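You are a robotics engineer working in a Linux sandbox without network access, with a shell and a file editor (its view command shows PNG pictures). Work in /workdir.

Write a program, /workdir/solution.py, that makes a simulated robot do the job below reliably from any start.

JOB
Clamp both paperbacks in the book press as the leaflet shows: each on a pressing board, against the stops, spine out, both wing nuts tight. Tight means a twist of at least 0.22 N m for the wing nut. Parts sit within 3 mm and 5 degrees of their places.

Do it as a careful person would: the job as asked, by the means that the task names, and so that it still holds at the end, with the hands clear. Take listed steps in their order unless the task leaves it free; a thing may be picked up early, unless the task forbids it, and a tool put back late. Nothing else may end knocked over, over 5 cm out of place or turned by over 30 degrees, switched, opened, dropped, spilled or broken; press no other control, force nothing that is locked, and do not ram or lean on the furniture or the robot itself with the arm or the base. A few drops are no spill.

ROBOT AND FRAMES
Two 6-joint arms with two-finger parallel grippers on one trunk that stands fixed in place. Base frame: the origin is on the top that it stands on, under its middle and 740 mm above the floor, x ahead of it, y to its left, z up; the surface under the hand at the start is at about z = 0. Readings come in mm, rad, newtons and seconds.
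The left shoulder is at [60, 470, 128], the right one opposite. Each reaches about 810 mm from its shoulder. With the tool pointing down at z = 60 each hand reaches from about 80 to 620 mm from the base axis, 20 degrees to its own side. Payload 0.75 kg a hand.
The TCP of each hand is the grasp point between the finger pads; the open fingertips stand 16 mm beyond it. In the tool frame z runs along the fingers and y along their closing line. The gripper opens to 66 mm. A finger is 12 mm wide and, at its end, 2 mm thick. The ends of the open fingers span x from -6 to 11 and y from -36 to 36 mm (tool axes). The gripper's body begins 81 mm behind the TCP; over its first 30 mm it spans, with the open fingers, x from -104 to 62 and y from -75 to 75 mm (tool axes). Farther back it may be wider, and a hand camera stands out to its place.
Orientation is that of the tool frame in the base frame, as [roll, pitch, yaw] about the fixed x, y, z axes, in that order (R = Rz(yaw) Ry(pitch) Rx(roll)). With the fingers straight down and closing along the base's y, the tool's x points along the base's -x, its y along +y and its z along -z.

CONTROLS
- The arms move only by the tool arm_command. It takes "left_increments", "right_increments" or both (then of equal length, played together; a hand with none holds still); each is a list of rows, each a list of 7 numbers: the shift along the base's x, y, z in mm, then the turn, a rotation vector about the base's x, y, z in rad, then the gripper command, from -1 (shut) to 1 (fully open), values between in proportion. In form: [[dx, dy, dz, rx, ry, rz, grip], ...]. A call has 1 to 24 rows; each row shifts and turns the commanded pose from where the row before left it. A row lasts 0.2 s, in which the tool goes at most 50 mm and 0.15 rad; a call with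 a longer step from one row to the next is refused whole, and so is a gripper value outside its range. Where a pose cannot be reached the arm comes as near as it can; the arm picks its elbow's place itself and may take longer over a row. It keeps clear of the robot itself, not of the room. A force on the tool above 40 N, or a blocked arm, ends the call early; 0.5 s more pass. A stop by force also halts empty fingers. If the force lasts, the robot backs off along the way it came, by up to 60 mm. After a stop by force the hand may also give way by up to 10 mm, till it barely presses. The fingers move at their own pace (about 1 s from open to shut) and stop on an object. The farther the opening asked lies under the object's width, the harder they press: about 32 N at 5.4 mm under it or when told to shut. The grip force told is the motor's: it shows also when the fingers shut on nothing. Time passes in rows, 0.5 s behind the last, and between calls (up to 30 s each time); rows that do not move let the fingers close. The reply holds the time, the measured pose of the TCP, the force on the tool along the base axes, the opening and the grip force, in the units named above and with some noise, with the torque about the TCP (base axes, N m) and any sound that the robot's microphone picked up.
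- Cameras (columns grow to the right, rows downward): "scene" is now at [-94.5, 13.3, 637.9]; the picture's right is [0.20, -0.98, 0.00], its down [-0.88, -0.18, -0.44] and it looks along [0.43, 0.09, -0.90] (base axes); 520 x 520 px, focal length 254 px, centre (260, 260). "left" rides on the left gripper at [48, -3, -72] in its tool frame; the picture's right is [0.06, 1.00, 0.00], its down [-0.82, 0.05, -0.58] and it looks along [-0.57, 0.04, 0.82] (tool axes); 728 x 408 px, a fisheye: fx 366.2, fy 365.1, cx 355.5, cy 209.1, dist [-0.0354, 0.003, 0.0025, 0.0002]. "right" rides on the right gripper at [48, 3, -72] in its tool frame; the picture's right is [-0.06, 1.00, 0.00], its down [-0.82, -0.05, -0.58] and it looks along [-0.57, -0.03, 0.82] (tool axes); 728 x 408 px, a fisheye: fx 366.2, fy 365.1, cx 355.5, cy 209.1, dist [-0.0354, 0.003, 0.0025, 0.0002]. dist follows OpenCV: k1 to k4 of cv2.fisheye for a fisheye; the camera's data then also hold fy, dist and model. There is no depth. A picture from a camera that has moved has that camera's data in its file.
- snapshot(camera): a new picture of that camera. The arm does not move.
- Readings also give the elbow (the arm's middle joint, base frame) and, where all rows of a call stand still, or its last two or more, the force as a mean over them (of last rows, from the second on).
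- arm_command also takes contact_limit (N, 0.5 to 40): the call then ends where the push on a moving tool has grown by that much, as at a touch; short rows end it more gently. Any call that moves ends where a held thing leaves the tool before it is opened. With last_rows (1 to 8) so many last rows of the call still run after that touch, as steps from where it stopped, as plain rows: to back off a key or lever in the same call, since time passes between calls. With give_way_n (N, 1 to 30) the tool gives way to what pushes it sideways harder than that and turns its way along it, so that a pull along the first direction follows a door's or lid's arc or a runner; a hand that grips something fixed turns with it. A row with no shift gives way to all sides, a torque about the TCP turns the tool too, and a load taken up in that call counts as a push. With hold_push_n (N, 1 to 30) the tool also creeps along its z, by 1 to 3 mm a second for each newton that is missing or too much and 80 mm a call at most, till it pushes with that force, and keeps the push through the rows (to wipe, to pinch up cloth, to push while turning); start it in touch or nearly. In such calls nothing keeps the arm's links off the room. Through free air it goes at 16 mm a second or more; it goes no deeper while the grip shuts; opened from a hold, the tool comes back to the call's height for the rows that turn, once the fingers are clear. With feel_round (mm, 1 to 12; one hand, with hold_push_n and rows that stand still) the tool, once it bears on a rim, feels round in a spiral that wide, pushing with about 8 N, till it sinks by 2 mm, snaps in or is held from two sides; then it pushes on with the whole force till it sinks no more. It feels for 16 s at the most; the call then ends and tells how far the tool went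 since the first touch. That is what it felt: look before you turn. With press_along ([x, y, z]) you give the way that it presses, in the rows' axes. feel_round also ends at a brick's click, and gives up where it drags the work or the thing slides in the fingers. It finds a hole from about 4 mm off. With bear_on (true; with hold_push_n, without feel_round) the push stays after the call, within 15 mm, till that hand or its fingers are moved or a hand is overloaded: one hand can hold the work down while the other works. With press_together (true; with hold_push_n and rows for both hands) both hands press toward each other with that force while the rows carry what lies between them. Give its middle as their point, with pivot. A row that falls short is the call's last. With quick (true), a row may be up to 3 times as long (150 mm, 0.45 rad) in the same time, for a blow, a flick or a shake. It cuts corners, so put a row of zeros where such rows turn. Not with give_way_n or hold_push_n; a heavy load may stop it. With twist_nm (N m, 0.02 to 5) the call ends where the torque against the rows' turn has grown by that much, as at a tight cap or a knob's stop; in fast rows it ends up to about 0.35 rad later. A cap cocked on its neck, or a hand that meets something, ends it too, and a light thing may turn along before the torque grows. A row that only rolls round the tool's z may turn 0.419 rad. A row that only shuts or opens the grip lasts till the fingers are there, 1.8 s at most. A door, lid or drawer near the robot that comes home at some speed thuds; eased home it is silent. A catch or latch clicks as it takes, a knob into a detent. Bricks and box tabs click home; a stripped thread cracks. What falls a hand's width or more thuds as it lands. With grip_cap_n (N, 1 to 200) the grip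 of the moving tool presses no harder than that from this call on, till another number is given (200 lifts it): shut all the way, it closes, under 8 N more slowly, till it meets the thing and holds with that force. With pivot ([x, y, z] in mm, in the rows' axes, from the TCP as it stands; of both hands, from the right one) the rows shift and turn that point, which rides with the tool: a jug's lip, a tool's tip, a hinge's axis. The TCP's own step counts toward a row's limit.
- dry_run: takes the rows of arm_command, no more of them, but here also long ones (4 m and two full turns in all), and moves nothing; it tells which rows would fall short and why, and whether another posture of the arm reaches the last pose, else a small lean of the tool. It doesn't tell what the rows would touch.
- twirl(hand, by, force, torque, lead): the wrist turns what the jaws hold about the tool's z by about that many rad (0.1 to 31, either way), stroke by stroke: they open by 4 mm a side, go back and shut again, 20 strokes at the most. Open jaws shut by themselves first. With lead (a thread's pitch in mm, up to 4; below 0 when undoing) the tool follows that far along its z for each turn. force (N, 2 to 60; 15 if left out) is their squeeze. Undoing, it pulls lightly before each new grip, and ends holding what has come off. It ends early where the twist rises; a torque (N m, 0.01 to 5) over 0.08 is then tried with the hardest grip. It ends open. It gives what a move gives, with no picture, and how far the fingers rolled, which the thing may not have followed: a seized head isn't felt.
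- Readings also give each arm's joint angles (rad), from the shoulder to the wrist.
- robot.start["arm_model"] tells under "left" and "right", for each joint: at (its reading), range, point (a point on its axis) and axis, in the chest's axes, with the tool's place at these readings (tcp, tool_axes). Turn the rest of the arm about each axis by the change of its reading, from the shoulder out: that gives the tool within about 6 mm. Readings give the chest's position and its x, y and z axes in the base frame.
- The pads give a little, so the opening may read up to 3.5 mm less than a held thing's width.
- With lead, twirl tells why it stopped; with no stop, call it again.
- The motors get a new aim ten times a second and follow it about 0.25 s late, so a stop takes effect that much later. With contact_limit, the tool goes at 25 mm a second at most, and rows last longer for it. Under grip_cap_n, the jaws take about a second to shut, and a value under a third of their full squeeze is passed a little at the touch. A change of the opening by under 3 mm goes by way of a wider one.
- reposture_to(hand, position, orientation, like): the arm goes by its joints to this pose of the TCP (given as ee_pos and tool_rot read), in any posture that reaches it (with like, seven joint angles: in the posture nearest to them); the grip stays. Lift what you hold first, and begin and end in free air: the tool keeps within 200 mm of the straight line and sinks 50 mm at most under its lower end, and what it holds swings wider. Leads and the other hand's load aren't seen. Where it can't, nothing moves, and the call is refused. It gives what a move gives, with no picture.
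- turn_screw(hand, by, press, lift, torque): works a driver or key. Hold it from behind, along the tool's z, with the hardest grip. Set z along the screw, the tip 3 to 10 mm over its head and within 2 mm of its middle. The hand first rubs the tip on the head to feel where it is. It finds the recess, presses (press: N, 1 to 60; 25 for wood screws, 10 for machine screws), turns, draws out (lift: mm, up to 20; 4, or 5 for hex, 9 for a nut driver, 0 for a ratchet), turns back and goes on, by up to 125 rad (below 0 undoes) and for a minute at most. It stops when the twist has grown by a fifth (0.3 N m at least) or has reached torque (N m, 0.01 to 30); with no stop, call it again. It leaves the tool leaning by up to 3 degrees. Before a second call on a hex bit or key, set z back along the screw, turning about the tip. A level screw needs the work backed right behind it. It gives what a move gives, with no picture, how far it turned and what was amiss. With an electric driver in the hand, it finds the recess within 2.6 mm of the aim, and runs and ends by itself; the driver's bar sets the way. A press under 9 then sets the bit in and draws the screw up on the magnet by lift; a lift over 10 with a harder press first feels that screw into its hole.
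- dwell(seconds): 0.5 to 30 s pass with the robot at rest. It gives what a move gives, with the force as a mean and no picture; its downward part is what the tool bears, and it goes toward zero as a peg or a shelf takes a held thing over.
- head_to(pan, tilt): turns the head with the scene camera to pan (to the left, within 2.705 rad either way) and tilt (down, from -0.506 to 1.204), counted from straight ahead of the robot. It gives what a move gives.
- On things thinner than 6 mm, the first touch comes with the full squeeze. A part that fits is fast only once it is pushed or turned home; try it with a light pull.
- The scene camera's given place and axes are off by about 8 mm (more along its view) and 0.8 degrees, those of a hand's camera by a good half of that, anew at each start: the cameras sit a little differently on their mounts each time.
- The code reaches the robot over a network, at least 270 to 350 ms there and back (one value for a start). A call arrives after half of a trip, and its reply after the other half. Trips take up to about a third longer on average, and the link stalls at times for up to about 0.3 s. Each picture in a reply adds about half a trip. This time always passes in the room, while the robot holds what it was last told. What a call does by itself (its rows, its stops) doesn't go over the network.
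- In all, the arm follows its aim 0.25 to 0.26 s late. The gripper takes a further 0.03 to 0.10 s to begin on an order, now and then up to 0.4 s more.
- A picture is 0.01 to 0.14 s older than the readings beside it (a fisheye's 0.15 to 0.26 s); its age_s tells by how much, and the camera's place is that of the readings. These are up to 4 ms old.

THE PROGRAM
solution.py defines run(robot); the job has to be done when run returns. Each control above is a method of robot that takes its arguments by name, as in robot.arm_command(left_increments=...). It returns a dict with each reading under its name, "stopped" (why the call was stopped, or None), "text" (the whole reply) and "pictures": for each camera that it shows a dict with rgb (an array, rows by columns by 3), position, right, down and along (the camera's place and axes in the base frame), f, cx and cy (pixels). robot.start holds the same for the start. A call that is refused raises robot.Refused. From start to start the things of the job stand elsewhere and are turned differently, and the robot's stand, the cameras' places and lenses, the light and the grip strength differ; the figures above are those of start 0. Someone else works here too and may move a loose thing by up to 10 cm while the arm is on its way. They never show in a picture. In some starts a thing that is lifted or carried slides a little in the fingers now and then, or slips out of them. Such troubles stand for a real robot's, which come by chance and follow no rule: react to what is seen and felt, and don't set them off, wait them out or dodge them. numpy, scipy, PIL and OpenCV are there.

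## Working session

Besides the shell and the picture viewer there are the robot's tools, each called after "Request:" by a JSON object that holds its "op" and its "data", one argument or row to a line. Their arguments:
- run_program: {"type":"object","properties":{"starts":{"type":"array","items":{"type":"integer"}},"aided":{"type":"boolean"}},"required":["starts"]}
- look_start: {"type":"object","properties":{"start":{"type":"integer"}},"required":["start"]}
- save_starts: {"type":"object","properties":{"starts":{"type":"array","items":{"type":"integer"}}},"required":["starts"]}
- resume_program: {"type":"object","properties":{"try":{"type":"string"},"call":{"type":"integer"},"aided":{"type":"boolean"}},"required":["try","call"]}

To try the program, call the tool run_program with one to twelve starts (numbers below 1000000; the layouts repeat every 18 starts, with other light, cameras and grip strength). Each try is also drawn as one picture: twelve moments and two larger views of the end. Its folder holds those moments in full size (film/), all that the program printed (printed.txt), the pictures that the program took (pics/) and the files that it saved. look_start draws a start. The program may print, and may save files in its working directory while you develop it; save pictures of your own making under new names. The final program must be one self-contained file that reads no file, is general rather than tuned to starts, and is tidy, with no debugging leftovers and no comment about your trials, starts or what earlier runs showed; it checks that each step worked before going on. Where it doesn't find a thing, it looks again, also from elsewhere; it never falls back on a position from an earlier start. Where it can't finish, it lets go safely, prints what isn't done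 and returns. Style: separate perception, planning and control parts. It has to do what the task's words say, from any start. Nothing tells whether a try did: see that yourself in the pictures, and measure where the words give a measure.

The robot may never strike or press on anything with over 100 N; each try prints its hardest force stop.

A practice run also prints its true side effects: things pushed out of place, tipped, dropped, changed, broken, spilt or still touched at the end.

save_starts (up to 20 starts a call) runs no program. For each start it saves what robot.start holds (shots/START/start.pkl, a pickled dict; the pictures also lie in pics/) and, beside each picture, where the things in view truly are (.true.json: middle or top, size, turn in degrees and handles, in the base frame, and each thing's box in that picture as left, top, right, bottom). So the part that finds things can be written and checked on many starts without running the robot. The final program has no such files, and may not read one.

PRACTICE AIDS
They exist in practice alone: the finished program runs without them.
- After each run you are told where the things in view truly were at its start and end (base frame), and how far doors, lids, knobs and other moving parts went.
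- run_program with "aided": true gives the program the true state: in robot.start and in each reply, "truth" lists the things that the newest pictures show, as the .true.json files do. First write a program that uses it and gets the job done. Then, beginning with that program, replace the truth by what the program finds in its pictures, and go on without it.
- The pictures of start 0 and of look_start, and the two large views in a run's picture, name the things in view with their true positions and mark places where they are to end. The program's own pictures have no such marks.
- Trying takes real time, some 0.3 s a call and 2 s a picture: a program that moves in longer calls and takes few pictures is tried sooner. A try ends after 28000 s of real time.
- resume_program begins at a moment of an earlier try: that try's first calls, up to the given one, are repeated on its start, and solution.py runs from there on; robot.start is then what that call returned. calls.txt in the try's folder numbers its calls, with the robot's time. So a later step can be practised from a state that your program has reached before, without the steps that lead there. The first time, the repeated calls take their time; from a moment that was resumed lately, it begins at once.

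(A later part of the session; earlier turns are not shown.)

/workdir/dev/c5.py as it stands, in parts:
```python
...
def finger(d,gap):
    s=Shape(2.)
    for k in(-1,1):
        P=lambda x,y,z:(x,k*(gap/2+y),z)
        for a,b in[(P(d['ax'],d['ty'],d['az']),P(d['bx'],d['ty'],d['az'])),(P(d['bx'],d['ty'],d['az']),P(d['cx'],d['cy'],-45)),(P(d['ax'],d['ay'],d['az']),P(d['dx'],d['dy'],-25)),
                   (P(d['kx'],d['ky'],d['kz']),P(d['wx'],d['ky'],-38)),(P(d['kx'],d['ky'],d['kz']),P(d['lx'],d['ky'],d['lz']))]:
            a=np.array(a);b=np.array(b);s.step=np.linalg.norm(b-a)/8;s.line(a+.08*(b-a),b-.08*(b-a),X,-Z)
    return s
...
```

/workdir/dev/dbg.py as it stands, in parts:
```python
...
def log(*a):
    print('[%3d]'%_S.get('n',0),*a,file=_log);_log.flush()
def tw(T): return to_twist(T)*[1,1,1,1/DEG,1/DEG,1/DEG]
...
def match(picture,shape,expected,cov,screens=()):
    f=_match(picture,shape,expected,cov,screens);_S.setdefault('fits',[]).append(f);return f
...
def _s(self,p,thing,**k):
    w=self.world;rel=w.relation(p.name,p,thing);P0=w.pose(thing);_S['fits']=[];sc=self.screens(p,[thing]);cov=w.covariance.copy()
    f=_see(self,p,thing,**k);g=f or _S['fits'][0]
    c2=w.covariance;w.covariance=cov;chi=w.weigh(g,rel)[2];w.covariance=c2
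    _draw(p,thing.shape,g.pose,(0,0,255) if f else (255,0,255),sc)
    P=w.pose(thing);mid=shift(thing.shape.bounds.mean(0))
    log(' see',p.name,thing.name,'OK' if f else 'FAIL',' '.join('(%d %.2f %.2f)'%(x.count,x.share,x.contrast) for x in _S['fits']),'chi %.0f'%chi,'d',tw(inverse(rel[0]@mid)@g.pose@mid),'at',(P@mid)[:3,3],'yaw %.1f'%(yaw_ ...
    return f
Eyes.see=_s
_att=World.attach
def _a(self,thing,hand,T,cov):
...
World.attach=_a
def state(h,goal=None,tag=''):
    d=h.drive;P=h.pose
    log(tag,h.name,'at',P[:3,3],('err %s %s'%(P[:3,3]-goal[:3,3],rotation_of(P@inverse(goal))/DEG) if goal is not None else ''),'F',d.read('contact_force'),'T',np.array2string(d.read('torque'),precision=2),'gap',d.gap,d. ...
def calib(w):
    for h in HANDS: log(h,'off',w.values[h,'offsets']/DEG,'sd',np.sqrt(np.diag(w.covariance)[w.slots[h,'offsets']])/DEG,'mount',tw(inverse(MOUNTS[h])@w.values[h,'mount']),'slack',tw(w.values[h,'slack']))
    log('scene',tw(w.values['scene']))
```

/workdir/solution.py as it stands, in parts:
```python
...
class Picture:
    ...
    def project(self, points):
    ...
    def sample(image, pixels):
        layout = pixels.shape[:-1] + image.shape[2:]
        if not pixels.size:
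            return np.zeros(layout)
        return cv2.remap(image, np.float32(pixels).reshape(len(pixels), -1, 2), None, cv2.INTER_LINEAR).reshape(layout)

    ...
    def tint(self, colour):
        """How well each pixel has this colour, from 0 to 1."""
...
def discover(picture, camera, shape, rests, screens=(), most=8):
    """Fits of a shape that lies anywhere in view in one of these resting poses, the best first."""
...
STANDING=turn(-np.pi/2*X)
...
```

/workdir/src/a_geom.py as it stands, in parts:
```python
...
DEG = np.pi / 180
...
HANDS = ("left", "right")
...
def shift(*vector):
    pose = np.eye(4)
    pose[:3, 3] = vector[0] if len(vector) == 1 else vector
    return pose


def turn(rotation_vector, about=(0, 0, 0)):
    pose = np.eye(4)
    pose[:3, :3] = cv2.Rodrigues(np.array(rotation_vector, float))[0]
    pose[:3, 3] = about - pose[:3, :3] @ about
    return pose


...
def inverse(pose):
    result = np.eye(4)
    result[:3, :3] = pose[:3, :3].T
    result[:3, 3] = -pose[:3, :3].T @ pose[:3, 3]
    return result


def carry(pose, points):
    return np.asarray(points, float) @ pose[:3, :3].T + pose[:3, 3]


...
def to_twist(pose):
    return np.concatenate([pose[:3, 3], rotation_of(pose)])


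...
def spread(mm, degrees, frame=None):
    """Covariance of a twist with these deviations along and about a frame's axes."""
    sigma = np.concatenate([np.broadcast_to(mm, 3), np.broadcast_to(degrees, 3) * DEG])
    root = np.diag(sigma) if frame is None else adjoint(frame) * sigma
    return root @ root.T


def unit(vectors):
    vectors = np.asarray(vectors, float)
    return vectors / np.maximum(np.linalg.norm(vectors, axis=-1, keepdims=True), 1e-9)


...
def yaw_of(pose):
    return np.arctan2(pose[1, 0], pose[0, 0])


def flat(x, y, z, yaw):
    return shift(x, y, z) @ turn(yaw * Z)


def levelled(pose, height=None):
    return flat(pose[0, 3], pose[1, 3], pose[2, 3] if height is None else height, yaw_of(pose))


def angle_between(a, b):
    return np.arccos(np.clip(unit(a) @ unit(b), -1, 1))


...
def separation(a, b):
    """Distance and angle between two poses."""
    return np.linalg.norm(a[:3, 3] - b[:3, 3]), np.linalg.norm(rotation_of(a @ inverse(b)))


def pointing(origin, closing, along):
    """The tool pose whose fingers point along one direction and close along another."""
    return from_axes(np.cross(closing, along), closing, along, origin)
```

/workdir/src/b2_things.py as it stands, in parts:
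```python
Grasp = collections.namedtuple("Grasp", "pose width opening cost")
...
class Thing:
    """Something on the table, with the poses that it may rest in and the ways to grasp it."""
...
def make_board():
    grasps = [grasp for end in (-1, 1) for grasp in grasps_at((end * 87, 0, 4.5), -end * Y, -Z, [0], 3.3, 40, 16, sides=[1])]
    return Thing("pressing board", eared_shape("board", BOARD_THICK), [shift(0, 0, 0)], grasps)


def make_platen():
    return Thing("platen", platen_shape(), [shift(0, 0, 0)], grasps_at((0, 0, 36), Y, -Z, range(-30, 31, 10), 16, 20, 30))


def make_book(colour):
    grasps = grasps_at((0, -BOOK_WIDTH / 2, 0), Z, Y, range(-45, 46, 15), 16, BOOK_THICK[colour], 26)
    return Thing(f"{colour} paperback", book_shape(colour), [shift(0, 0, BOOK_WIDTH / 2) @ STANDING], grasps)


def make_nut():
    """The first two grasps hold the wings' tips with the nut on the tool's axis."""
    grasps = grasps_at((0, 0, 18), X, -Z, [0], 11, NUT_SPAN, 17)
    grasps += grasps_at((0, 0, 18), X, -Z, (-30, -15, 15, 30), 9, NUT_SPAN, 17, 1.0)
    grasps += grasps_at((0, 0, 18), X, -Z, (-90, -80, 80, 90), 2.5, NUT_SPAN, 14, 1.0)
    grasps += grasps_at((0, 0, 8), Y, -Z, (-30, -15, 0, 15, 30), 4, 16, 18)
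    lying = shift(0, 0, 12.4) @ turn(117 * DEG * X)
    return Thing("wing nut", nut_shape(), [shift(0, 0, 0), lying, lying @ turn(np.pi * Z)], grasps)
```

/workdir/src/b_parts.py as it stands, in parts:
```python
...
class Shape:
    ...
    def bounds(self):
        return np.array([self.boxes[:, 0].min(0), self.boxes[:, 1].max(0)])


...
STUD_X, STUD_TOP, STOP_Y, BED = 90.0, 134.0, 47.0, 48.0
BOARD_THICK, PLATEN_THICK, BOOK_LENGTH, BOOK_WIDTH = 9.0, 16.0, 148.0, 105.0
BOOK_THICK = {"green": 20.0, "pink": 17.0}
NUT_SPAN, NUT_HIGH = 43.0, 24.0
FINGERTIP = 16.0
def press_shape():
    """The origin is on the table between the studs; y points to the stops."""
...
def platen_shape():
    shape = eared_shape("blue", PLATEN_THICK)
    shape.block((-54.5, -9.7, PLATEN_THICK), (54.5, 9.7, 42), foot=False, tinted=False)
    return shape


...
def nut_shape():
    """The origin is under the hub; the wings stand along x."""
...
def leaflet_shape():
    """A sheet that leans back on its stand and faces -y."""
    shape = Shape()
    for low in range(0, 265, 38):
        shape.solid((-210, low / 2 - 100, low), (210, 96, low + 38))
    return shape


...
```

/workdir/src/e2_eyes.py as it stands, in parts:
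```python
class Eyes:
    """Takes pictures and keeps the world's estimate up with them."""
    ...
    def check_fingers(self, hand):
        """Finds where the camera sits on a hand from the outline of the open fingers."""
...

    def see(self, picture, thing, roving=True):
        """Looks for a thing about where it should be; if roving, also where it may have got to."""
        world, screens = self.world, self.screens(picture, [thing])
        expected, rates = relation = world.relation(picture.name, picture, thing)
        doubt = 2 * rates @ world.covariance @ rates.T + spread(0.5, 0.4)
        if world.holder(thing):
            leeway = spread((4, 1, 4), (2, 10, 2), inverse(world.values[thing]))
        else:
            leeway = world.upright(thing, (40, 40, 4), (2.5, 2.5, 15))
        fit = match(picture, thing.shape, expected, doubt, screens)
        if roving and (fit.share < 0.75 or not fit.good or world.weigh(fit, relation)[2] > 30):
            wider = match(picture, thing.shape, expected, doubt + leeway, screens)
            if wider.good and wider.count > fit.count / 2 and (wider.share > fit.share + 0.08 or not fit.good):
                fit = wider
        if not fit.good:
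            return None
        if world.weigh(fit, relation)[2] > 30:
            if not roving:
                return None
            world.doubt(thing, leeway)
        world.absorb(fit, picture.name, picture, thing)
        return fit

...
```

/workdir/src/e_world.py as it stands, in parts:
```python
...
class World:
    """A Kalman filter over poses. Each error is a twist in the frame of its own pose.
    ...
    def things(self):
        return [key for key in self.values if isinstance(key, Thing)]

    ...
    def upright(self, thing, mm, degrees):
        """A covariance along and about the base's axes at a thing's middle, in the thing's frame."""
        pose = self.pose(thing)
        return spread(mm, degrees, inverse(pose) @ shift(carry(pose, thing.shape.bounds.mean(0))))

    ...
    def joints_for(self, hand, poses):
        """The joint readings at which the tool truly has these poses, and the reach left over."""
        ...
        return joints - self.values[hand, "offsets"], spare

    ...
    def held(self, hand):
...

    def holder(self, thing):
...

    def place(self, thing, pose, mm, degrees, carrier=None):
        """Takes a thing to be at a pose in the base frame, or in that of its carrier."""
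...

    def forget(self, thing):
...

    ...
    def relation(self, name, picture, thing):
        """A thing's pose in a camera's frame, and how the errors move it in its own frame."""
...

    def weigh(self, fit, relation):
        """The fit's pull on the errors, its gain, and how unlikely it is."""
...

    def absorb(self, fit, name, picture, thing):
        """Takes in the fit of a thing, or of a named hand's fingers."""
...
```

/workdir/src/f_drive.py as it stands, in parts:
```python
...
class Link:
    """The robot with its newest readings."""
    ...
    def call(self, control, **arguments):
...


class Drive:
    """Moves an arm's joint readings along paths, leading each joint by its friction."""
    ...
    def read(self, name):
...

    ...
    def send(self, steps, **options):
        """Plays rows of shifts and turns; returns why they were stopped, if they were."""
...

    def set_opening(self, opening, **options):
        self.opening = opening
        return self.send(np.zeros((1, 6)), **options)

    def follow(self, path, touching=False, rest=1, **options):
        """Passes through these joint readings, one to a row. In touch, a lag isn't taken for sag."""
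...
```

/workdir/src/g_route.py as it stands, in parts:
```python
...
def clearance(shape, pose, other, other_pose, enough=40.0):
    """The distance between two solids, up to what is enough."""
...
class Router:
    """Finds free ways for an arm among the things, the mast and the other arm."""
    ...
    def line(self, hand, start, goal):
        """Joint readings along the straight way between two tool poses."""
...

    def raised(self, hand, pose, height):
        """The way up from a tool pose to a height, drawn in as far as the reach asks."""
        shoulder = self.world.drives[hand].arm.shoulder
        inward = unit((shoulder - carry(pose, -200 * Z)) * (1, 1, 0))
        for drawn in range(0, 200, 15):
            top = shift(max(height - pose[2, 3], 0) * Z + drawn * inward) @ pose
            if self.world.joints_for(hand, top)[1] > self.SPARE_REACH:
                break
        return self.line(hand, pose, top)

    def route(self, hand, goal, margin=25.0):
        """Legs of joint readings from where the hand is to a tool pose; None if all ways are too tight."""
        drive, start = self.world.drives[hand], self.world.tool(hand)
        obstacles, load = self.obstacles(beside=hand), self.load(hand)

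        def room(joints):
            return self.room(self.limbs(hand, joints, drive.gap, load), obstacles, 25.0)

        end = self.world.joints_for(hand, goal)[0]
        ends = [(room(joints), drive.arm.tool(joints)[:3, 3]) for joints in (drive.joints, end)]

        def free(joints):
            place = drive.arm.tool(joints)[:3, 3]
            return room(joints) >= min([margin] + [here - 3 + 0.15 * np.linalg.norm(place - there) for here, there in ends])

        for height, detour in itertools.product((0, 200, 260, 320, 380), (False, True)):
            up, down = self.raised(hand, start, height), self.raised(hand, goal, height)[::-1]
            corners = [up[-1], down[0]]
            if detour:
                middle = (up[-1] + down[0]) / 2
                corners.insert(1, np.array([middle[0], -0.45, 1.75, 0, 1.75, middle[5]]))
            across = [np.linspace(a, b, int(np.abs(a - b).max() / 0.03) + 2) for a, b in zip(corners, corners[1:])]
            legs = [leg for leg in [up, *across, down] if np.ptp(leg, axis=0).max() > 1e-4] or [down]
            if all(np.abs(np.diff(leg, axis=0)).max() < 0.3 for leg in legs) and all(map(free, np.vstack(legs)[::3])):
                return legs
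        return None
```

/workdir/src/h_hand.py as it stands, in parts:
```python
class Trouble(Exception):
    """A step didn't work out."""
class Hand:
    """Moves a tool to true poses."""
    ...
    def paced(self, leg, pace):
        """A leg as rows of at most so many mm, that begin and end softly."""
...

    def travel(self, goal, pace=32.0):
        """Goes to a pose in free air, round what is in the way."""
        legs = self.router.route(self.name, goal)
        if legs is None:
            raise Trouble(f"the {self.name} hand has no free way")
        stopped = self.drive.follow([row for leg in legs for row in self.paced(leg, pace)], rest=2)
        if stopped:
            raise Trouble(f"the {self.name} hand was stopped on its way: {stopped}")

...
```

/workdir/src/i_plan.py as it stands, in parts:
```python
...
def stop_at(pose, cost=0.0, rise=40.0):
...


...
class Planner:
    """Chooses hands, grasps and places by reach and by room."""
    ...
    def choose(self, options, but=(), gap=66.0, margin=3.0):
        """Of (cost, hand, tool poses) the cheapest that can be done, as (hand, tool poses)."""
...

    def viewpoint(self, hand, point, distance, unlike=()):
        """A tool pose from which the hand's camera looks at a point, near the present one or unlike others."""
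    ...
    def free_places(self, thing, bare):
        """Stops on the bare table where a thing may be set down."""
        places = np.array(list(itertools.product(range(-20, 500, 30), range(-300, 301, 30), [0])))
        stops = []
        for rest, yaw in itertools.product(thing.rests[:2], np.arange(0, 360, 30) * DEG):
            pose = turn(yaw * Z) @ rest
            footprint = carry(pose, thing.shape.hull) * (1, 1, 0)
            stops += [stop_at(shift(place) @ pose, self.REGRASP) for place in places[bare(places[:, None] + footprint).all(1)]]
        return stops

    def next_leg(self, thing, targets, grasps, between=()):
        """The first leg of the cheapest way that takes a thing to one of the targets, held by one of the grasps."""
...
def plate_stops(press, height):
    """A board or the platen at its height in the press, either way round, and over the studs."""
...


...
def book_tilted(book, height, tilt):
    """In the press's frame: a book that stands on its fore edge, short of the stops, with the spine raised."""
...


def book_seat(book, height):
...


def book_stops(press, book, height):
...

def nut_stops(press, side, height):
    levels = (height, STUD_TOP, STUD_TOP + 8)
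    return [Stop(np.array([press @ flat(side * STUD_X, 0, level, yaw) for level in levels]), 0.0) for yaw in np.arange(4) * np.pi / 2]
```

```bash
cd /workdir; python - <<'E'
p='src/b2_things.py';s=open(p).read()
s=s.replace("""    lying = shift(0, 0, 12.4) @ turn(117 * DEG * X)
    return Thing("wing nut", nut_shape(), [shift(0, 0, 0), lying, lying @ turn(np.pi * Z)], grasps)""","""    return Thing("wing nut", nut_shape(), [shift(0, 0, 0), shift(0, 0, 12.5) @ turn(117 * DEG * X)], grasps)""")
open(p,'w').write(s)
p='src/i_plan.py';s=open(p).read()
s=s.replace("thing.rests[:2]","thing.rests")
open(p,'w').write(s)

p='src/g_route.py';s=open(p).read()
a=s.index('    def raised(');b=s.index('    def route(')
s=s[:a]+'''    def drawn_in(self, hand, pose):
        """A tool pose moved towards the shoulder as far as the arm's reach asks."""
        inward = unit((self.world.drives[hand].arm.shoulder - carry(pose, -200 * Z)) * (1, 1, 0))
        poses = np.array([shift(drawn * inward) @ pose for drawn in range(0, 200, 4)])
        return poses[np.argmax(self.world.joints_for(hand, poses)[1] > self.SPARE_REACH)]

    def raised(self, hand, pose, height):
        """The way up from a tool pose to a height."""
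        return self.line(hand, pose, self.drawn_in(hand, shift(max(height - pose[2, 3], 0) * Z) @ pose))

'''+s[b:]
open(p,'w').write(s)

p='src/e2_eyes.py';s=open(p).read()
a=s.index('    def see(');
s=s[:a]+'''    def taken(self, thing, pose):
        """Whether another thing of the same kind is known to be at this pose."""
        return any(clearance(thing.shape, pose, other.shape, self.world.pose(other)) < -1
                   or np.linalg.norm((pose - self.world.pose(other))[:3, 3]) < 12
                   for other in self.world.things if other is not thing and other.name == thing.name)

    def see(self, picture, thing, roving=True):
        """Looks for a thing about where it should be; if roving, also where it may have got to."""
        world, screens = self.world, self.screens(picture, [thing])
        expected, rates = relation = world.relation(picture.name, picture, thing)
        doubt = 2 * rates @ world.covariance @ rates.T + spread(0.5, 0.4)
        if world.holder(thing):
            leeway = spread((4, 1, 4), (2, 10, 2), inverse(world.values[thing]))
        elif thing in world.carrier:
            leeway = world.upright(thing, (6, 6, 4), (3, 3, 4))
        else:
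            leeway = world.upright(thing, (40, 40, 4), (2.5, 2.5, 15))
        fit = match(picture, thing.shape, expected, doubt, screens)
        if roving and (fit.share < 0.75 or not fit.good or world.weigh(fit, relation)[2] > 30):
            wider = match(picture, thing.shape, expected, doubt + leeway, screens)
            if wider.good and wider.count > fit.count / 2 and (wider.share > fit.share + 0.08 or not fit.good):
                fit = wider
        if not fit.good or self.taken(thing, world.camera(picture.name, picture) @ fit.pose):
            return None
        if world.weigh(fit, relation)[2] > 30:
            if not roving:
                return None
            world.doubt(thing, leeway)
        world.absorb(fit, picture.name, picture, thing)
        return fit

    def look(self, name, *things, besides=()):
        """Takes a picture and tells whether the things are all seen in it; others are used if they show."""
        picture = self.picture(name)
        seen = [self.see(picture, thing) for thing in things]
        for thing in besides:
            self.see(picture, thing, roving=False)
        return all(seen)

    def find(self, picture, things):
        """Searches the whole picture for things of one kind that aren't known."""
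        world, missing = self.world, [thing for thing in things if thing not in self.world.values]
        if not missing:
            return
        camera, rests = world.camera(picture.name, picture), [shift(10 * Z) @ rest for rest in things[0].rests]
        for fit in discover(picture, camera, things[0].shape, rests, self.screens(picture)):
            if missing and fit.good and fit.share > 0.7 and not self.taken(missing[0], camera @ fit.pose):
                world.place(missing[0], camera @ fit.pose, (40, 40, 11), (3, 3, 10))
                world.absorb(fit, picture.name, picture, missing.pop(0))

    def bare_table(self, picture):
        """A test of where this scene picture shows nothing but the table, with room round it."""
        bare = cv2.medianBlur(np.uint8(picture.tint("table") > 0.3), 3)
        bare, camera = np.float32(cv2.erode(bare, np.ones((15, 15)))), inverse(self.world.camera("scene", picture))
        return lambda points: picture.sample(bare, picture.project(carry(camera, points))) > 0.5


'''
open(p,'w').write(s)

p='src/h_hand.py';s=open(p).read()
a=s.index('    def travel(')
s=s[:a]+'''    def holding_at(self, pose):
        """The tool pose that brings the held thing to this pose."""
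        return pose @ inverse(self.world.values[self.world.held(self.name)])

    def go(self, path, **options):
        stopped = self.drive.follow(path, **options)
        if stopped:
            raise Trouble(f"the {self.name} hand was stopped: {stopped}")

    def travel(self, goal):
        """Goes to a pose in free air, or as near as the arm reaches, round what is in the way."""
        legs = self.router.route(self.name, self.router.drawn_in(self.name, goal))
        if legs is None:
            raise Trouble(f"the {self.name} hand has no free way")
        self.go([row for leg in legs for row in self.paced(leg, 24.0 if self.world.held(self.name) else 34.0)], rest=2)

    def park(self):
        if separation(self.pose, self.home)[0] > 40:
            self.travel(self.home)

    def glide(self, *goals, pace=12.0, **options):
        """Goes along straight lines."""
        poses = [self.pose, *goals]
        path = np.vstack([self.router.line(self.name, a, b) for a, b in zip(poses, poses[1:])])
        if np.abs(np.diff(path, axis=0)).max() > 0.3:
            raise Trouble(f"the {self.name} arm can't follow the line")
        self.go(self.paced(path, pace), **options)

    def trace(self, poses, **options):
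        """Passes through tool poses, one to a row, in touch with something."""
        self.go(self.world.joints_for(self.name, poses)[0], touching=True, **options)

    def settle(self, goal, within=0.8, tries=4, lever=100.0):
        """Goes to a pose and corrects till it is off by no more than this sideways."""
        for _ in range(tries):
            off = goal[:3, 3] - self.pose[:3, 3]
            if max(np.hypot(*off[:2]), abs(off[2]) / 1.5, lever * separation(goal, self.pose)[1]) < within:
                break
            self.glide(goal, pace=8.0)

    def withdraw(self, distance):
        self.glide(self.router.drawn_in(self.name, self.pose @ shift(-distance * Z)))

    def lift(self, height, **options):
        self.glide(self.router.drawn_in(self.name, shift(height * Z) @ self.pose), **options)


'''
open(p,'w').write(s)
E
cat > src/j_skills.py <<'E'
# ============================================================================
# Control: finding, taking and setting down things
# ============================================================================

def require(condition, complaint):
    if not condition:
        raise Trouble(complaint)


class Handler:
    """Knows the things on the table and gets any of them into a hand that can put it in its place."""

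    def __init__(self, robot):
        self.link = Link(robot)
        self.world = World({hand: Drive(self.link, hand) for hand in HANDS})
        self.eyes, self.router = Eyes(self.link, self.world), Router(self.world)
        self.planner = Planner(self.world, self.router)
        self.hands = {hand: Hand(hand, self.world, self.router) for hand in HANDS}
        self.press, self.leaflet = Thing("press", press_shape(), [shift(0, 0, 0)]), Thing("leaflet", leaflet_shape())
        self.boards, self.nuts = [make_board(), make_board()], [make_nut(), make_nut()]
        self.books, self.platen = [make_book("green"), make_book("pink")], make_platen()
        self.kinds = [[self.press], self.boards, self.books[:1], self.books[1:], [self.platen], self.nuts]
        self.grasps = {}

    def use(self, name):
        """Gives a hand the room to work in."""
        for hand in self.hands.values():
            if hand.name != name:
                hand.park()
        return self.hands[name]

    def scan(self, pan=0.0, tilt=1.0):
        """Brings all loose things up to date from a scene picture, with the hands out of the way."""
        world = self.world
        self.use(None)
        self.link.call("head_to", pan=pan, tilt=tilt)
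        picture = self.eyes.picture("scene")
        for kind in self.kinds:
            for thing in kind:
                if thing in world.values and thing not in world.carrier and not self.eyes.see(picture, thing):
                    world.forget(thing) if thing is not self.press else None
            self.eyes.find(picture, kind)
        leaflet = find_leaflet(picture, world.camera("scene", picture))
        if leaflet is not None:
            world.place(self.leaflet, leaflet, 10, 3)
        return picture

    def search(self, thing):
        """Looks round with the head, then with the hands, till the thing is known."""
        for pan, tilt in ((0.0, 1.0), (0.5, 1.0), (-0.5, 1.0), (0.0, 1.2)):
            if thing not in self.world.values:
                self.scan(pan, tilt)
        for x, y in itertools.product((400, 200, 560), (-280, -80, 120, 340)):
            if thing not in self.world.values and self.view(HANDS[y < 0], np.array([x, y, 0]), 330):
                self.eyes.find(self.eyes.picture(HANDS[y < 0]), next(kind for kind in self.kinds if thing in kind))
        require(thing in self.world.values, f"the {thing.name} isn't to be seen")

    def view(self, name, point, distance, unlike=()):
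        """Aims a hand's camera at a point, if it can."""
        tool = self.planner.viewpoint(name, point, distance, unlike)
        if tool is not None:
            hand = self.use(name)
            hand.drive.open_to(Drive.OPEN)
            hand.travel(tool)
        return tool is not None

    def calibrate(self):
        """Finds each arm's and camera's errors by looking at the press from several sides."""
        world, press = self.world, self.press
        for name in HANDS:
            self.eyes.check_fingers(name)
        self.search(press)
        world.place(press, levelled(world.pose(press), 0), (30, 30, 0.4), (0.15, 0.15, 5))
        for name in HANDS:
            views, seen = [], 0
            while seen < 3:
                require(len(views) < 6 and self.view(name, carry(world.pose(press), 60 * Z), 290, views),
                        f"the {name} hand's camera doesn't see the press")
                views.append(world.tool(name))
                seen += self.eyes.look(name, press)

    def fetch(self, thing, targets, grasps=None):
        """Takes a thing so that a hand can bring it to one of the targets; returns the hand and that target."""
        world, grasps = self.world, grasps or thing.grasps
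        for _ in range(8):
            self.search(thing)
            leg = self.planner.next_leg(thing, targets(), grasps)
            if leg is None:
                bare = self.eyes.bare_table(self.scan())
                self.search(thing)
                leg = self.planner.next_leg(thing, targets(), grasps, self.handover_places(thing, bare))
            require(leg, f"no hand can bring the {thing.name} to its place")
            hand = self.use(leg.hand)
            if world.holder(thing) or self.take(hand, thing, leg.grasp):
                if leg.final:
                    return hand, leg.stop.poses[0]
                self.set_down(hand, leg.stop.poses[0])
        raise Trouble(f"the {thing.name} doesn't stay where it was")

    def handover_places(self, thing, bare):
        places = self.planner.free_places(thing, bare)
        if thing in self.nuts and self.world.carrier.get(self.platen) is self.press:
            handle = self.world.pose(self.platen)
            places += [stop_at(handle @ flat(x, 0, HANDLE_TOP, yaw), 2 * Planner.REGRASP, 24)
                       for x in (-35, 0, 35) for yaw in np.arange(0, 360, 15) * DEG]
        return places

    def take(self, hand, thing, grasp):
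        """Grasps and lifts a thing; gives up if it is found far from where the grasp was planned."""
        world, planned = self.world, self.world.pose(thing)
        hand.drive.open_to(grasp.opening)
        for back in (110, 45):
            hand.travel(world.pose(thing) @ grasp.pose @ shift(-back * Z))
            if not self.eyes.look(hand.name, thing):
                world.forget(thing)
                return False
            distance, angle = separation(planned, world.pose(thing))
            if distance > 35 or angle > 0.35:
                return False
        hand.settle(world.pose(thing) @ grasp.pose @ shift(-24 * Z), 2.0, 2)
        require(self.eyes.look(hand.name, thing), f"the {thing.name} is out of sight")
        hand.settle(world.pose(thing) @ grasp.pose, 1.2, 3)
        hand.drive.open_to(0)
        require(abs(hand.drive.gap - grasp.width + 1) < 3.5, f"the fingers missed the {thing.name}")
        in_tool = inverse(hand.pose) @ world.pose(thing)
        in_tool = shift(-carry(in_tool, grasp.pose[:3, 3])[1] * Y) @ in_tool
        world.place(thing, in_tool, 1.5, 2.0, hand.name)
        self.grasps[hand.name] = grasp
        hand.lift(40, pace=8.0)
        self.check_hold(hand)
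        return True

    def check_hold(self, hand, *others):
        """Makes sure that a hand still has its thing, and sees how it lies in the fingers."""
        thing = self.world.held(hand.name)
        require(hand.drive.gap > self.grasps[hand.name].width - 5, f"the {thing.name} slipped out")
        return self.eyes.look(hand.name, thing, *others)

    def set_down(self, hand, pose):
        """Stands the held thing on what is below this pose."""
        hand.travel(hand.holding_at(shift(40 * Z) @ pose))
        self.check_hold(hand)
        hand.settle(hand.holding_at(shift(8 * Z) @ pose), 1.5, 3)
        hand.glide(hand.holding_at(shift(-1.5 * Z) @ pose), pace=3.0, touching=True)
        thing = self.let_go(hand)
        self.world.place(thing, shift(*(self.world.pose(thing) - pose)[:2, 3], 0) @ pose, (2, 2, 0.7), (0.7, 0.7, 3))
        hand.withdraw(40)
        if not self.eyes.look(hand.name, thing):
            self.world.forget(thing)

    def let_go(self, hand):
        thing = self.world.held(hand.name)
        self.world.place(thing, self.world.pose(thing), 3, 3)
        hand.drive.open_to(self.grasps[hand.name].opening)
        return thing


E
cat > src/k_job.py <<'E'
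# ============================================================================
# The job
# ============================================================================

class Job(Handler):
    """The leaflet's steps."""

    def in_press(self, thing):
        return inverse(self.world.pose(self.press)) @ self.world.pose(thing)

    def on_press(self, hand, pose):
        """The tool pose that brings the held thing to a pose in the press's frame."""
        return hand.holding_at(self.world.pose(self.press) @ pose)

    def stow(self, thing, pose=None):
        """Takes a thing to lie in the press from now on."""
        self.world.place(thing, self.in_press(thing) if pose is None else pose, (1.5, 1.5, 1), 1, self.press)

    def fit_plate(self, plate, height):
        """Threads a board or the platen on both studs and lowers it to this height."""
        hand, seat = self.fetch(plate, lambda: plate_stops(self.world.pose(self.press), height))
        yaw = np.pi * round(yaw_of(inverse(self.world.pose(self.press)) @ seat) / np.pi)

        def goal(level, x=0.0, y=0.0, twist=0.0):
            return self.on_press(hand, flat(x, y, level, yaw + twist))

        def hole_levels():
            return carry(self.in_press(plate), [-STUD_X * X, STUD_X * X])[:, 2]

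        hand.travel(goal(STUD_TOP + 35))
        require(self.check_hold(hand, self.press), "the press is out of sight")
        for level in (12, 4):
            hand.settle(goal(STUD_TOP + level), 1.5 if level > 5 else 0.7)
            self.check_hold(hand, self.press)
        hand.settle(goal(STUD_TOP + 2), 0.6)
        for attempt in range(8):
            start, phases = min(hole_levels().max(), STUD_TOP + 1.5), np.arange(1, 23)
            levels = np.interp(phases, (0, 6, 22), (start, STUD_TOP - 2, STUD_TOP - 4.5))
            sizes = np.interp(phases, (0, 4, 12, 19, 22), (0, 0, 1, 1, 0)) * min(1.3 + 0.4 * attempt, 2.5)
            hand.trace([goal(level, 0.8 * size * np.cos(1.05 * k), size * np.sin(1.05 * k), size * np.sin(0.65 * k) / 130)
                        for k, level, size in zip(phases, levels, sizes)])
            self.check_hold(hand, self.press)
            state(hand, goal(STUD_TOP - 4.5), 'wiggled'); log('holes', hole_levels(), tw(self.in_press(plate)))
            if hole_levels().max() < STUD_TOP - 2.3:
                break
        else:
            raise Trouble(f"the {plate.name} doesn't go on the studs")
        for level in np.linspace(STUD_TOP - 4, height - 1, int((STUD_TOP - height) / 30) + 3)[1:]:
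            hand.glide(goal(level), pace=4.0, touching=True)
            self.check_hold(hand)
            state(hand, goal(level), 'lower'); log('holes', hole_levels(), tw(self.in_press(plate)))
            require(hole_levels().max() < level + 7, f"the {plate.name} sticks on the studs")
        self.let_go(hand)
        self.stow(plate, flat(0, 0, height, yaw))
        hand.lift(STUD_TOP + 35 - hand.pose[2, 3] + FINGERTIP)
        require(self.eyes.look(hand.name, plate, besides=[self.press]), f"the {plate.name} is out of sight")
        log('seated', tw(self.in_press(plate)))
        require(np.abs(hole_levels() - height).max() < 2.5, f"the {plate.name} doesn't lie flat")

    def lay_book(self, book, height):
        """Stands a book on its fore edge on the board and lets the spine down on the lower finger."""
        hand, pose = self.fetch(book, lambda: book_stops(self.world.pose(self.press), book, height))
        tilt = angle_between(pose[:3, 2], Z)
        tilted = book_tilted(book, height, tilt)
        hand.travel(self.on_press(hand, shift(35 * Z) @ tilted @ shift(-70 * Y)))
        self.check_hold(hand, self.press)
        self.eyes.look("scene", besides=[book, self.press])
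        hand.settle(self.on_press(hand, shift(18 * Z) @ tilted @ shift(-25 * Y)), 2.0, 2)
        self.check_hold(hand, self.press)
        hand.settle(self.on_press(hand, shift(6 * Z) @ tilted), 0.8)
        self.check_hold(hand, self.press)
        hand.settle(self.on_press(hand, shift(4 * Z) @ tilted), 0.6)
        hand.glide(self.on_press(hand, shift(-1.5 * Z) @ tilted), pace=2.0, touching=True)
        state(hand, self.on_press(hand, tilted), 'stood'); log('book', tw(inverse(tilted) @ self.in_press(book)))
        start, closed, press = hand.pose, hand.drive.gap, self.world.pose(self.press)
        edge = np.array([0, -BOOK_WIDTH / 2, book.shape.bounds[0, 2]])
        self.world.forget(book)
        self.stow(book, book_tilted(book, height, 0))
        hand.drive.open_to(Drive.OPEN)
        spread_by = (Drive.OPEN - closed) / 2
        support = carry(press @ tilted, edge - spread_by * Z)
        arc = np.linspace(tilt - np.arctan2(spread_by, BOOK_WIDTH), -3 / BOOK_WIDTH, 6)
        poses = [shift(carry(press @ book_tilted(book, height, angle), edge) - support) @ start for angle in arc]
        hand.glide(*poses, pace=4.0, touching=True)
        state(hand, poses[-1], 'lowered')
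        hand.glide(shift(-30 * press[:3, 1]) @ poses[-1], pace=6.0)
        hand.withdraw(50)
        self.world.doubt(book, self.world.upright(book, (3, 4, 0), (0, 0, 3)))
        self.eyes.look(hand.name, book, besides=[self.press])
        log('laid', tw(inverse(book_seat(book, height)) @ self.in_press(book)))

    def push_book(self, book, height):
        """Pushes a book's spine with both fingertips till the fore edge lies against the stops."""
        seat = book_seat(book, height)

        def misfit():
            return to_twist(inverse(seat) @ self.in_press(book))

        for extra in (2.0, 3.5, 5.0):
            press, short = self.world.pose(self.press), max(-misfit()[1], 0) + 30 * abs(misfit()[5])
            name, tools = self.planner.choose(spine_pushes(press @ seat, short + 12, extra), [book])
            require(name, f"no hand reaches the spine of the {book.name}")
            hand, (start, end) = self.use(name), inverse(press) @ np.array(tools)
            hand.drive.open_to(Drive.OPEN)
            hand.travel(press @ shift(0, -15, 60) @ start)
            require(self.eyes.look(name, book, self.press), f"the {book.name} is out of sight")
            log('before push', tw(inverse(seat) @ self.in_press(book)))
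            press = self.world.pose(self.press)
            hand.settle(press @ start, 1.5, 2)
            hand.glide(press @ end, pace=3.0, touching=True)
            state(hand, press @ end, 'pushed')
            hand.glide(press @ shift(-12 * Y) @ end, press @ shift(0, -25, 50) @ end)
            self.world.values[book] = shift(misfit()[0] * X) @ seat
            self.world.doubt(book, self.world.upright(book, (2, 2, 0), (0, 0, 2)))
            seen = self.eyes.look(name, book, self.press)
            log('after push', tw(inverse(seat) @ self.in_press(book)))
            if seen and misfit()[1] > -1.0 and abs(misfit()[5]) < 1.5 * DEG:
                return
        raise Trouble(f"the {book.name} doesn't come to the stops")


E
python - <<'E'
p='/workdir/src/i_plan.py';s=open(p).read()
s=s.replace('''def nut_stops(''','''def spine_pushes(seat, short, beyond):
    """Ways to push a book to its seat with the fingertips, from so far short of it to so far beyond."""
    options = []
    for hand, lean in itertools.product(HANDS, np.array([10, 22, 35, 50, 60]) * DEG):
        tool = turn(lean * X) @ pointing(0 * Z, -X, -Z)
        tool = shift(np.array([0, -BOOK_WIDTH / 2, -2]) - carry(tool, Planner.TIPS[0])) @ tool
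        options.append((4 * abs(lean - 22 * DEG), hand, [seat @ shift(y * Y) @ tool for y in (-short, beyond)]))
    return options


def nut_stops(''')
open(p,'w').write(s)
p='/workdir/src/b_parts.py';s=open(p).read()
s=s.replace("NUT_SPAN, NUT_HIGH = 43.0, 24.0","HANDLE_TOP, NUT_SPAN = 42.0, 43.0").replace("(54.5, 9.7, 42)","(54.5, 9.7, HANDLE_TOP)")
open(p,'w').write(s)
p='/workdir/src/f_drive.py';s=open(p).read()
s=s.replace('''    def set_opening(self, opening, **options):
        self.opening = opening
        return self.send(np.zeros((1, 6)), **options)
''','''    def open_to(self, opening):
        if opening != self.opening:
            self.opening = opening
            self.send(np.zeros((1, 6)))
''')
open(p,'w').write(s)
p='/workdir/dev/dbg.py';s=open(p).read()
s=s.replace("""('held %s'%tw(inverse(_S['g'][thing])@w.values[thing]) if thing in w.holder else ''))""","""('held %s'%tw(_S['job'].grasps[w.holder(thing)].pose@w.values[thing]) if w.holder(thing) else ''))""")
a=s.index('_att=World.attach');b=s.index('def state(')
s=s[:a]+s[b:]
s+='''
_leg=Planner.next_leg
def _l(self,thing,targets,grasps,between=()):
    t=time.process_time();r=_leg(self,thing,targets,grasps,between)
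    log('PLAN',thing.name,'places',len(between),'%.1fs'%(time.process_time()-t),r and (r.hand,'grasp',[i for i,g in enumerate(thing.grasps) if g is r.grasp],'final' if r.final else 'via',tw(r.stop.poses[0])))
    return r
Planner.next_leg=_l
def everything(j): return [j.press,j.leaflet]+j.boards+j.books+[j.platen]+j.nuts
def save(j,tag):
    E=everything(j);k=lambda x:E.index(x) if isinstance(x,Thing) else x;w=j.world
    d=dict(values={k(a):v for a,v in w.values.items()},slots={k(a):v for a,v in w.slots.items()},cov=w.covariance,carrier={k(a):k(b) for a,b in w.carrier.items()},last=w.last,
      drives={h:(x.aim,x.sag,x.opening) for h,x in w.drives.items()},readings={a:v for a,v in j.link.readings.items() if a!='truth'},white=j.eyes.white,grasps={h:tuple(g) for h,g in j.grasps.items()},n=_S['n'],extra=_S.get('extra'))
    pickle.dump(d,open('%s.pkl'%tag,'wb'));log('SAVED',tag,'call',_S['n'])
def load(robot,path):
    d=pickle.load(open(path,'rb'))
    class R:
        start={**d['readings'],**{k:v for k,v in robot.start.items() if k!='pictures'},'pictures':pickle.load(open('/workdir/shots/0/start.pkl','rb'))['pictures']}
        def __getattr__(s,n): return getattr(robot,n)
    j=Job(R());E=everything(j);k=lambda x:E[x] if isinstance(x,int) else x;w=j.world
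    w.values={k(a):v for a,v in d['values'].items()};w.slots={k(a):v for a,v in d['slots'].items()};w.covariance=d['cov'];w.carrier={k(a):k(b) for a,b in d['carrier'].items()};w.last=d['last']
    for h,x in w.drives.items():
        x.aim,x.sag,x.opening=d['drives'][h];log(h,'joint diff',(x.joints-np.array(d['readings'][h+'_joint angles'])[x.arm.used])*1000)
    j.eyes.white=d['white'];j.grasps={h:Grasp(*g) for h,g in d['grasps'].items()};_S['n']=d['n'];_S['job']=j;_S['extra']=d.get('extra')
    return j
'''
open(p,'w').write(s)
E
cat > mk.sh <<'E'
#!/bin/bash
cd /workdir; cat src/a_geom.py src/b_parts.py src/b2_things.py src/c_vision.py src/e_world.py src/e2_eyes.py src/d_kin.py src/g_route.py src/i_plan.py src/f_drive.py src/h_hand.py src/j_skills.py src/k_job.py dev/dbg.py "$@" > solution.py; python -m py_compile solution.py
E
cat > dev/x7.py <<'E'
import traceback
def run(robot):
    j=_S['job']=Job(robot)
    try:
        j.calibrate();calib(j.world);save(j,'cal');level=BED
        for i in range(2):
            j.fit_plate(j.boards[i],level);level+=BOARD_THICK;save(j,'board%d'%i)
            j.lay_book(j.books[i],level);j.push_book(j.books[i],level);level+=2*j.books[i].shape.bounds[1,2];save(j,'book%d'%i)
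        j.fit_plate(j.platen,level);save(j,'platen');calib(j.world)
    except Exception:
        log(traceback.format_exc());print(traceback.format_exc()[-400:])
E
./mk.sh dev/x7.py; head -c 600 runs/008_start0/calls.txt
```

```text
1 0.3 s snapshot
2 5.5 s arm_command
3 5.9 s snapshot
4 9.6 s arm_command
5 11.1 s head_to
6 11.5 s snapshot
7 22.3 s arm_command
8 22.7 s snapshot
9 27.6 s arm_command
10 28.0 s snapshot
11 34.1 s arm_command
12 36.6 s arm_command
13 37.0 s snapshot
14 41.9 s arm_command
15 42.3 s snapshot
16 43.9 s arm_command
17 48.7 s arm_command
18 49.1 s snapshot
19 51.5 s arm_command
20 51.8 s snapshot
21 54.2 s arm_command
22 55.6 s arm_command
23 56.0 s snapshot
24 58.4 s arm_command
25 59.7 s arm_command
26 61.1 s arm_command
27 62.4 s arm_command
28 63.7 s arm_command
29 64.0 s snapshot
30 66.3 s ar
```

```bash
cd /workdir; cat > dev/plan_test.py <<'E'
import os,sys;os.makedirs('/tmp/w',exist_ok=True);os.chdir('/tmp/w')
import json,glob
src=open('/workdir/solution.py').read();exec(src)
def log(*a):pass
def layout(s):
    T={}
    for f in glob.glob(f'/workdir/shots/{s}/pics/*.true.json'):
        for t in json.load(open(f))['things']: T[(t['name'],tuple(t['centre']))]=t
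    return list(T.values())
def truepose(t):
    x,y,z=t['centre'];n=t['name'];a=t['yaw']*DEG
    if 'paperback' in n: return flat(x,y,z-.5,a+np.pi/2)@STANDING
    T=flat(x,y,z,a)
    if n=='wing nut' and t['tilt']>30: T=T@turn(t['tilt']*DEG*X)
    return T@shift(0,0,-t['size'][2]/2)
def make(s):
    class R: start=pickle.load(open(f'/workdir/shots/{s}/start.pkl','rb'))
    j=Job(R());w=j.world;L=layout(s);by=lambda n:[t for t in L if t['name']==n]
    for n,ths in(('press base',[j.press]),('pressing board',j.boards),('green paperback',j.books[:1]),('pink paperback',j.books[1:]),('press platen',[j.platen]),('wing nut',j.nuts),('book press leaflet',[j.leaflet])):
        for t,th in zip(by(n),ths): w.place(th,truepose(t),1,1)
    if j.leaflet not in w.values: w.place(j.leaflet,flat(540 if s==6 else 630,100,0,-np.pi/2),1,1)
    boxes=[(inverse(flat(*t['centre'],t['yaw']*DEG)),np.array(t['size'][:2])/2+18) for t in L if t['name'] in('press base','press parts holder','board rest','book press leaflet','press platen')]
    def bare(p):
        ok=(np.hypot(p[...,0],p[...,1])>66)&((p[...,0]>0)|(abs(p[...,1])>70))&(p[...,0]>-80)
        for T,h in boxes: ok&=(np.abs(carry(T,p)[...,:2])>h).any(-1)
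        return ok
    return j,bare
def chain(j,bare,thing,targets,grasps):
    out='';t=time.time()
    for _ in range(4):
        leg=j.planner.next_leg(thing,targets,grasps) or j.planner.next_leg(thing,targets,grasps,j.handover_places(thing,bare))
        if not leg: return out+'NONE'
        T=leg.stop.poses[0];i=[i for i,g in enumerate(thing.grasps) if g is leg.grasp][0]
        out+='%s%d'%(leg.hand[0].upper(),i)
        if leg.final: return out+'/%d'%round(angle_between((T@leg.grasp.pose)[:3,2],-Z)/DEG)+('(%.0fs)'%(time.time()-t) if time.time()-t>3 else '')
        out+='>%d,%d%s>'%(T[0,3],T[1,3],'h' if T[2,3]>100 else '');j.world.place(thing,T,1,1)
    return out+'LOOP'
if __name__=='__main__':
  for s in map(int,sys.argv[1:]):
    j,bare=make(s);w=j.world;P=w.pose(j.press);level=BED;o=[]
    for i in range(2):
        b=j.boards[i];o.append('b:'+chain(j,bare,b,plate_stops(P,level),b.grasps));j.stow(b,shift(0,0,level));level+=9
        b=j.books[i];o.append('B:'+chain(j,bare,b,book_stops(P,b,level),b.grasps));j.stow(b,book_seat(b,level))
        n,tl=j.planner.choose(spine_pushes(P@book_seat(b,level),32,3),[b]);o.append('push:'+(n[0]+'%d'%round(angle_between(tl[0][:3,2],-Z)/DEG) if n else 'NONE'));level+=2*b.shape.bounds[1,2]
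    b=j.platen;o.append('P:'+chain(j,bare,b,plate_stops(P,level),b.grasps));j.stow(b,shift(0,0,level));level+=16
    for side,b in zip((-1,1),j.nuts): o.append('n:'+chain(j,bare,b,nut_stops(P,side,level),b.grasps[:2]));w.forget(b)
    print(s,' '.join(o),flush=True)
E
(OMP_NUM_THREADS=1 python dev/plan_test.py 0 1 2 3 4 5 6 7 8 > /tmp/a.txt 2>&1 & OMP_NUM_THREADS=1 python dev/plan_test.py 9 10 11 12 13 14 15 16 17 > /tmp/b.txt 2>&1; wait); cat /tmp/a.txt /tmp/b.txt
```

```text
0 b:L0/0 B:R3>160,-30>L10/53 push:l22 b:L0/0 B:R3>160,-30>L10/53 push:l22 P:R10>280,0>L3/0 n:R0>280,-30>L0/0 n:R0>280,-30>L0/0
1 b:L0/0 B:R3/39 push:r22 b:L0/0 B:R3/39 push:r22 P:L0/30 n:R0>100,-60>L0/0 n:R0>100,-60>L0/0
2 b:L0/0 B:R3/53 push:r35 b:L0/0 B:R3/53 push:r35 P:L7/30 n:R0>340,0>L0/0 n:R0>340,0>L0/0
3 b:L0/0 B:R3>130,-30>L10/53 push:l22 b:L0/0 B:R3>130,-30>L10/53 push:l22 P:R6/30 n:R0>100,-60>L0/0 n:R25>130,-60>L0/0
4 b:L0/0 B:R3>160,0>L10/53 push:l22 b:L0/0 B:R3>160,0>L10/53 push:l22 P:L0/30 n:R0>280,0>L0/0 n:R21>130,-60>L0/0
5 b:L0/0 B:R3>130,-30>L10/53 push:l22 b:L0/0 B:R3>130,-30>L10/53 push:l22 P:R0/30 n:NONE n:R1/0
6 b:L0/0 B:R3>130,60>L10/53 push:l22 b:L0/0 B:R3>130,60>L3/39 push:l22 P:R2/10 n:R1>100,90>L1/0(8s) n:R0/0
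7 b:L0/0 B:R3/39 push:r22 b:L0/0 B:R3/39 push:r22 P:L0/30 n:R0>100,-60>L0/0 n:R1>130,-60>L0/0
8 b:L0/0 B:R3>160,0>L10/53 push:l22 b:L0/0 B:R3>160,0>L10/53 push:l22 P:L0/30 n:NONE n:R0>100,-60>L0/0
9 b:L0/0 B:R5/59 push:l22 b:L0/0 B:R8/59 push:l22 P:R8/20 n:R0>100,-60>L0/0 n:R1/0
10 b:L0/0 B:R3/53 push:r22 b:L0/0 B:R3/53 push:r22 P:L0/30 n:R0>100,-60>L0/0 n:R0>100,-60>L0/0
11 b:L0/0 B:R3>160,0>L10/53 push:l22 b:L0/0 B:R3>160,0>L10/53 push:l22 P:R3>130,-60>L10/0 n:R0>100,-60>L0/0 n:R10>284,97h>L0/0
12 b:L0/0 B:R2>130,60>L10/53 push:l22 b:L0/0 B:R3>130,60>L10/53 push:l22 P:L1/20 n:R0>130,0>L0/0 n:R0>130,0>L0/0
13 b:L0/0 B:R3/53 push:r35 b:L0/0 B:R3/60 push:r50 P:L0/30 n:R0>310,0>L0/0 n:NONE
14 b:L0/0 B:R3>160,0>L10/53 push:l22 b:L0/0 B:R3>160,0>L10/53 push:l22 P:L0/30 n:R0>280,0>L0/0 n:R0>280,0>L0/0
15 b:L0/0 B:R3/53 push:r22 b:L0/0 B:R3/53 push:r22 P:R6/30 n:R0/0 n:R0>340,0>L0/0
16 b:L0/0 B:R3>160,0>L3/53 push:l22 b:L0/0 B:R3>160,0>L3/53 push:l22 P:L0/30 n:R0>100,-60>L0/0 n:R1>130,-60>L0/0
17 b:L0/0 B:R3/53 push:r22 b:L0/0 B:R3/53 push:r22 P:R0/30 n:R0/0 n:NONE
```

Request:
{"op": "run_program", "data": {
  "starts": [0,1]
}}

```text
start 0: the program ran to its end; ended at 9 s after 4 calls; force stops 0; side effects: none; picture: runs/009_start0/film.png
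truly, at the start (base frame, mm): press base middle [178.0, 136.0, 67.0], turned -178.0 degrees; pressing board middle [237.0, 388.0, 27.0], turned -94.0 degrees; green paperback middle [348.0, -121.0, 61.0], turned -93.0 degrees; pressing board middle [355.0, 379.0, 27.0], turned -94.0 degrees; pink paperback middle [345.0, -176.0, 61.0], turned -93.0 degrees; press platen middle [201.0, -199.0, 43.0], turned -93.0 degrees; wing nut middle [300.0, -273.0, 20.0], turned 11.0 degrees; wing nut middle [396.0, -305.0, 20.0], turned -133.0 degrees; press parts holder middle [289.0, -204.0, 15.0], turned -93.0 degrees; book press leaflet middle [556.0, -6.0, 133.0], turned -93.0 degrees; chalk packet middle [630.0, -385.0, 70.0], turned -93.0 degrees; eraser packet middle [630.0, -385.0, 42.0], turned -88.0 degrees; staple packet middle [630.0, -385.0, 14.0], turned -91.0 degrees; book pocket packet middle [610.0, -505.0, 85.0], turned -88.0 degrees; board rest middle [296.0, 384.0, 11.0], turned -94.0 degrees; carbon paper packet middle [610.0, -505.0, 51.0], turned -91.0 degrees
truly, at the end (base frame, mm): press base middle [178.0, 136.0, 67.0], turned -178.0 degrees; pressing board middle [237.0, 388.0, 27.0], turned -94.0 degrees; green paperback middle [348.0, -121.0, 61.0], turned -93.0 degrees; pressing board middle [355.0, 379.0, 27.0], turned -94.0 degrees; pink paperback middle [345.0, -176.0, 61.0], turned -93.0 degrees; press platen middle [201.0, -199.0, 43.0], turned -93.0 degrees; wing nut middle [300.0, -273.0, 20.0], turned 11.0 degrees; wing nut middle [396.0, -305.0, 20.0], turned -133.0 degrees; board rest middle [296.0, 384.0, 11.0], turned -94.0 degrees; book pocket packet middle [610.0, -505.0, 85.0], turned -88.0 degrees; carbon paper packet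 middle [610.0, -505.0, 51.0], turned -91.0 degrees; press parts holder middle [289.0, -204.0, 15.0], turned -93.0 degrees; price tag packet middle [610.0, 645.0, 85.0], turned -86.0 degrees; drawing pin packet middle [630.0, 525.0, 70.0], turned -91.0 degrees; chalk packet middle [630.0, -385.0, 70.0], turned -93.0 degrees; receipt slip packet middle [610.0, -505.0, 17.0], turned -86.0 degrees
el=BED
    ~~~~~~~~~~~^^
  File "solution.py", line 1430, in calibrate
    self.search(press)
    ~~~~~~~~~~~^^^^^^^
  File "solution.py", line 1410, in search
    self.scan(pan, tilt)
    ~~~~~~~~~^^^^^^^^^^^
  File "solution.py", line 1393, in scan
    self.use(None)
    ~~~~~~~~^^^^^^
  File "solution.py", line 1388, in use
    return self.hands[name]
           ~~~~~~~~~~^^^^^^
KeyError: None

start 1: the program ran to its end; ended at 10 s after 4 calls; force stops 0; side effects: none; picture: runs/009_start1/film.png
truly, at the start (base frame, mm): press base middle [214.0, 77.0, 67.0], turned -13.0 degrees; pressing board middle [273.0, 468.0, 27.0], turned -107.0 degrees; green paperback middle [410.0, -85.0, 61.0], turned -90.0 degrees; pressing board middle [386.0, 434.0, 27.0], turned -107.0 degrees; pink paperback middle [410.0, -140.0, 61.0], turned -90.0 degrees; press platen middle [267.0, -170.0, 43.0], turned -90.0 degrees; wing nut middle [372.0, -249.0, 20.0], turned 60.0 degrees; wing nut middle [459.0, -239.0, 20.0], turned -152.0 degrees; press parts holder middle [355.0, -170.0, 15.0], turned -90.0 degrees; book press leaflet middle [622.0, 133.0, 133.0], turned -91.0 degrees; chalk packet middle [680.0, -335.0, 70.0], turned -93.0 degrees; eraser packet middle [680.0, -335.0, 42.0], turned -88.0 degrees; staple packet middle [680.0, -335.0, 14.0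], turned -91.0 degrees; book pocket packet middle [660.0, -455.0, 85.0], turned -88.0 degrees; carbon paper packet middle [660.0, -455.0, 51.0], turned -91.0 degrees; board rest middle [329.0, 451.0, 11.0], turned -107.0 degrees
truly, at the end (base frame, mm): press base middle [214.0, 77.0, 67.0], turned -13.0 degrees; pressing board middle [273.0, 468.0, 27.0], turned -107.0 degrees; green paperback middle [410.0, -85.0, 61.0], turned -90.0 degrees; pressing board middle [386.0, 434.0, 27.0], turned -107.0 degrees; pink paperback middle [410.0, -140.0, 61.0], turned -90.0 degrees; press platen middle [267.0, -170.0, 43.0], turned -90.0 degrees; wing nut middle [372.0, -249.0, 20.0], turned 60.0 degrees; wing nut middle [459.0, -239.0, 20.0], turned -152.0 degrees; board rest middle [329.0, 451.0, 11.0], turned -107.0 degrees; book pocket packet middle [660.0, -455.0, 85.0], turned -88.0 degrees
el=BED
    ~~~~~~~~~~~^^
  File "solution.py", line 1430, in calibrate
    self.search(press)
    ~~~~~~~~~~~^^^^^^^
  File "solution.py", line 1410, in search
    self.scan(pan, tilt)
    ~~~~~~~~~^^^^^^^^^^^
  File "solution.py", line 1393, in scan
    self.use(None)
    ~~~~~~~~^^^^^^
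  File "solution.py", line 1388, in use
    return self.hands[name]
           ~~~~~~~~~~^^^^^^
KeyError: None
```

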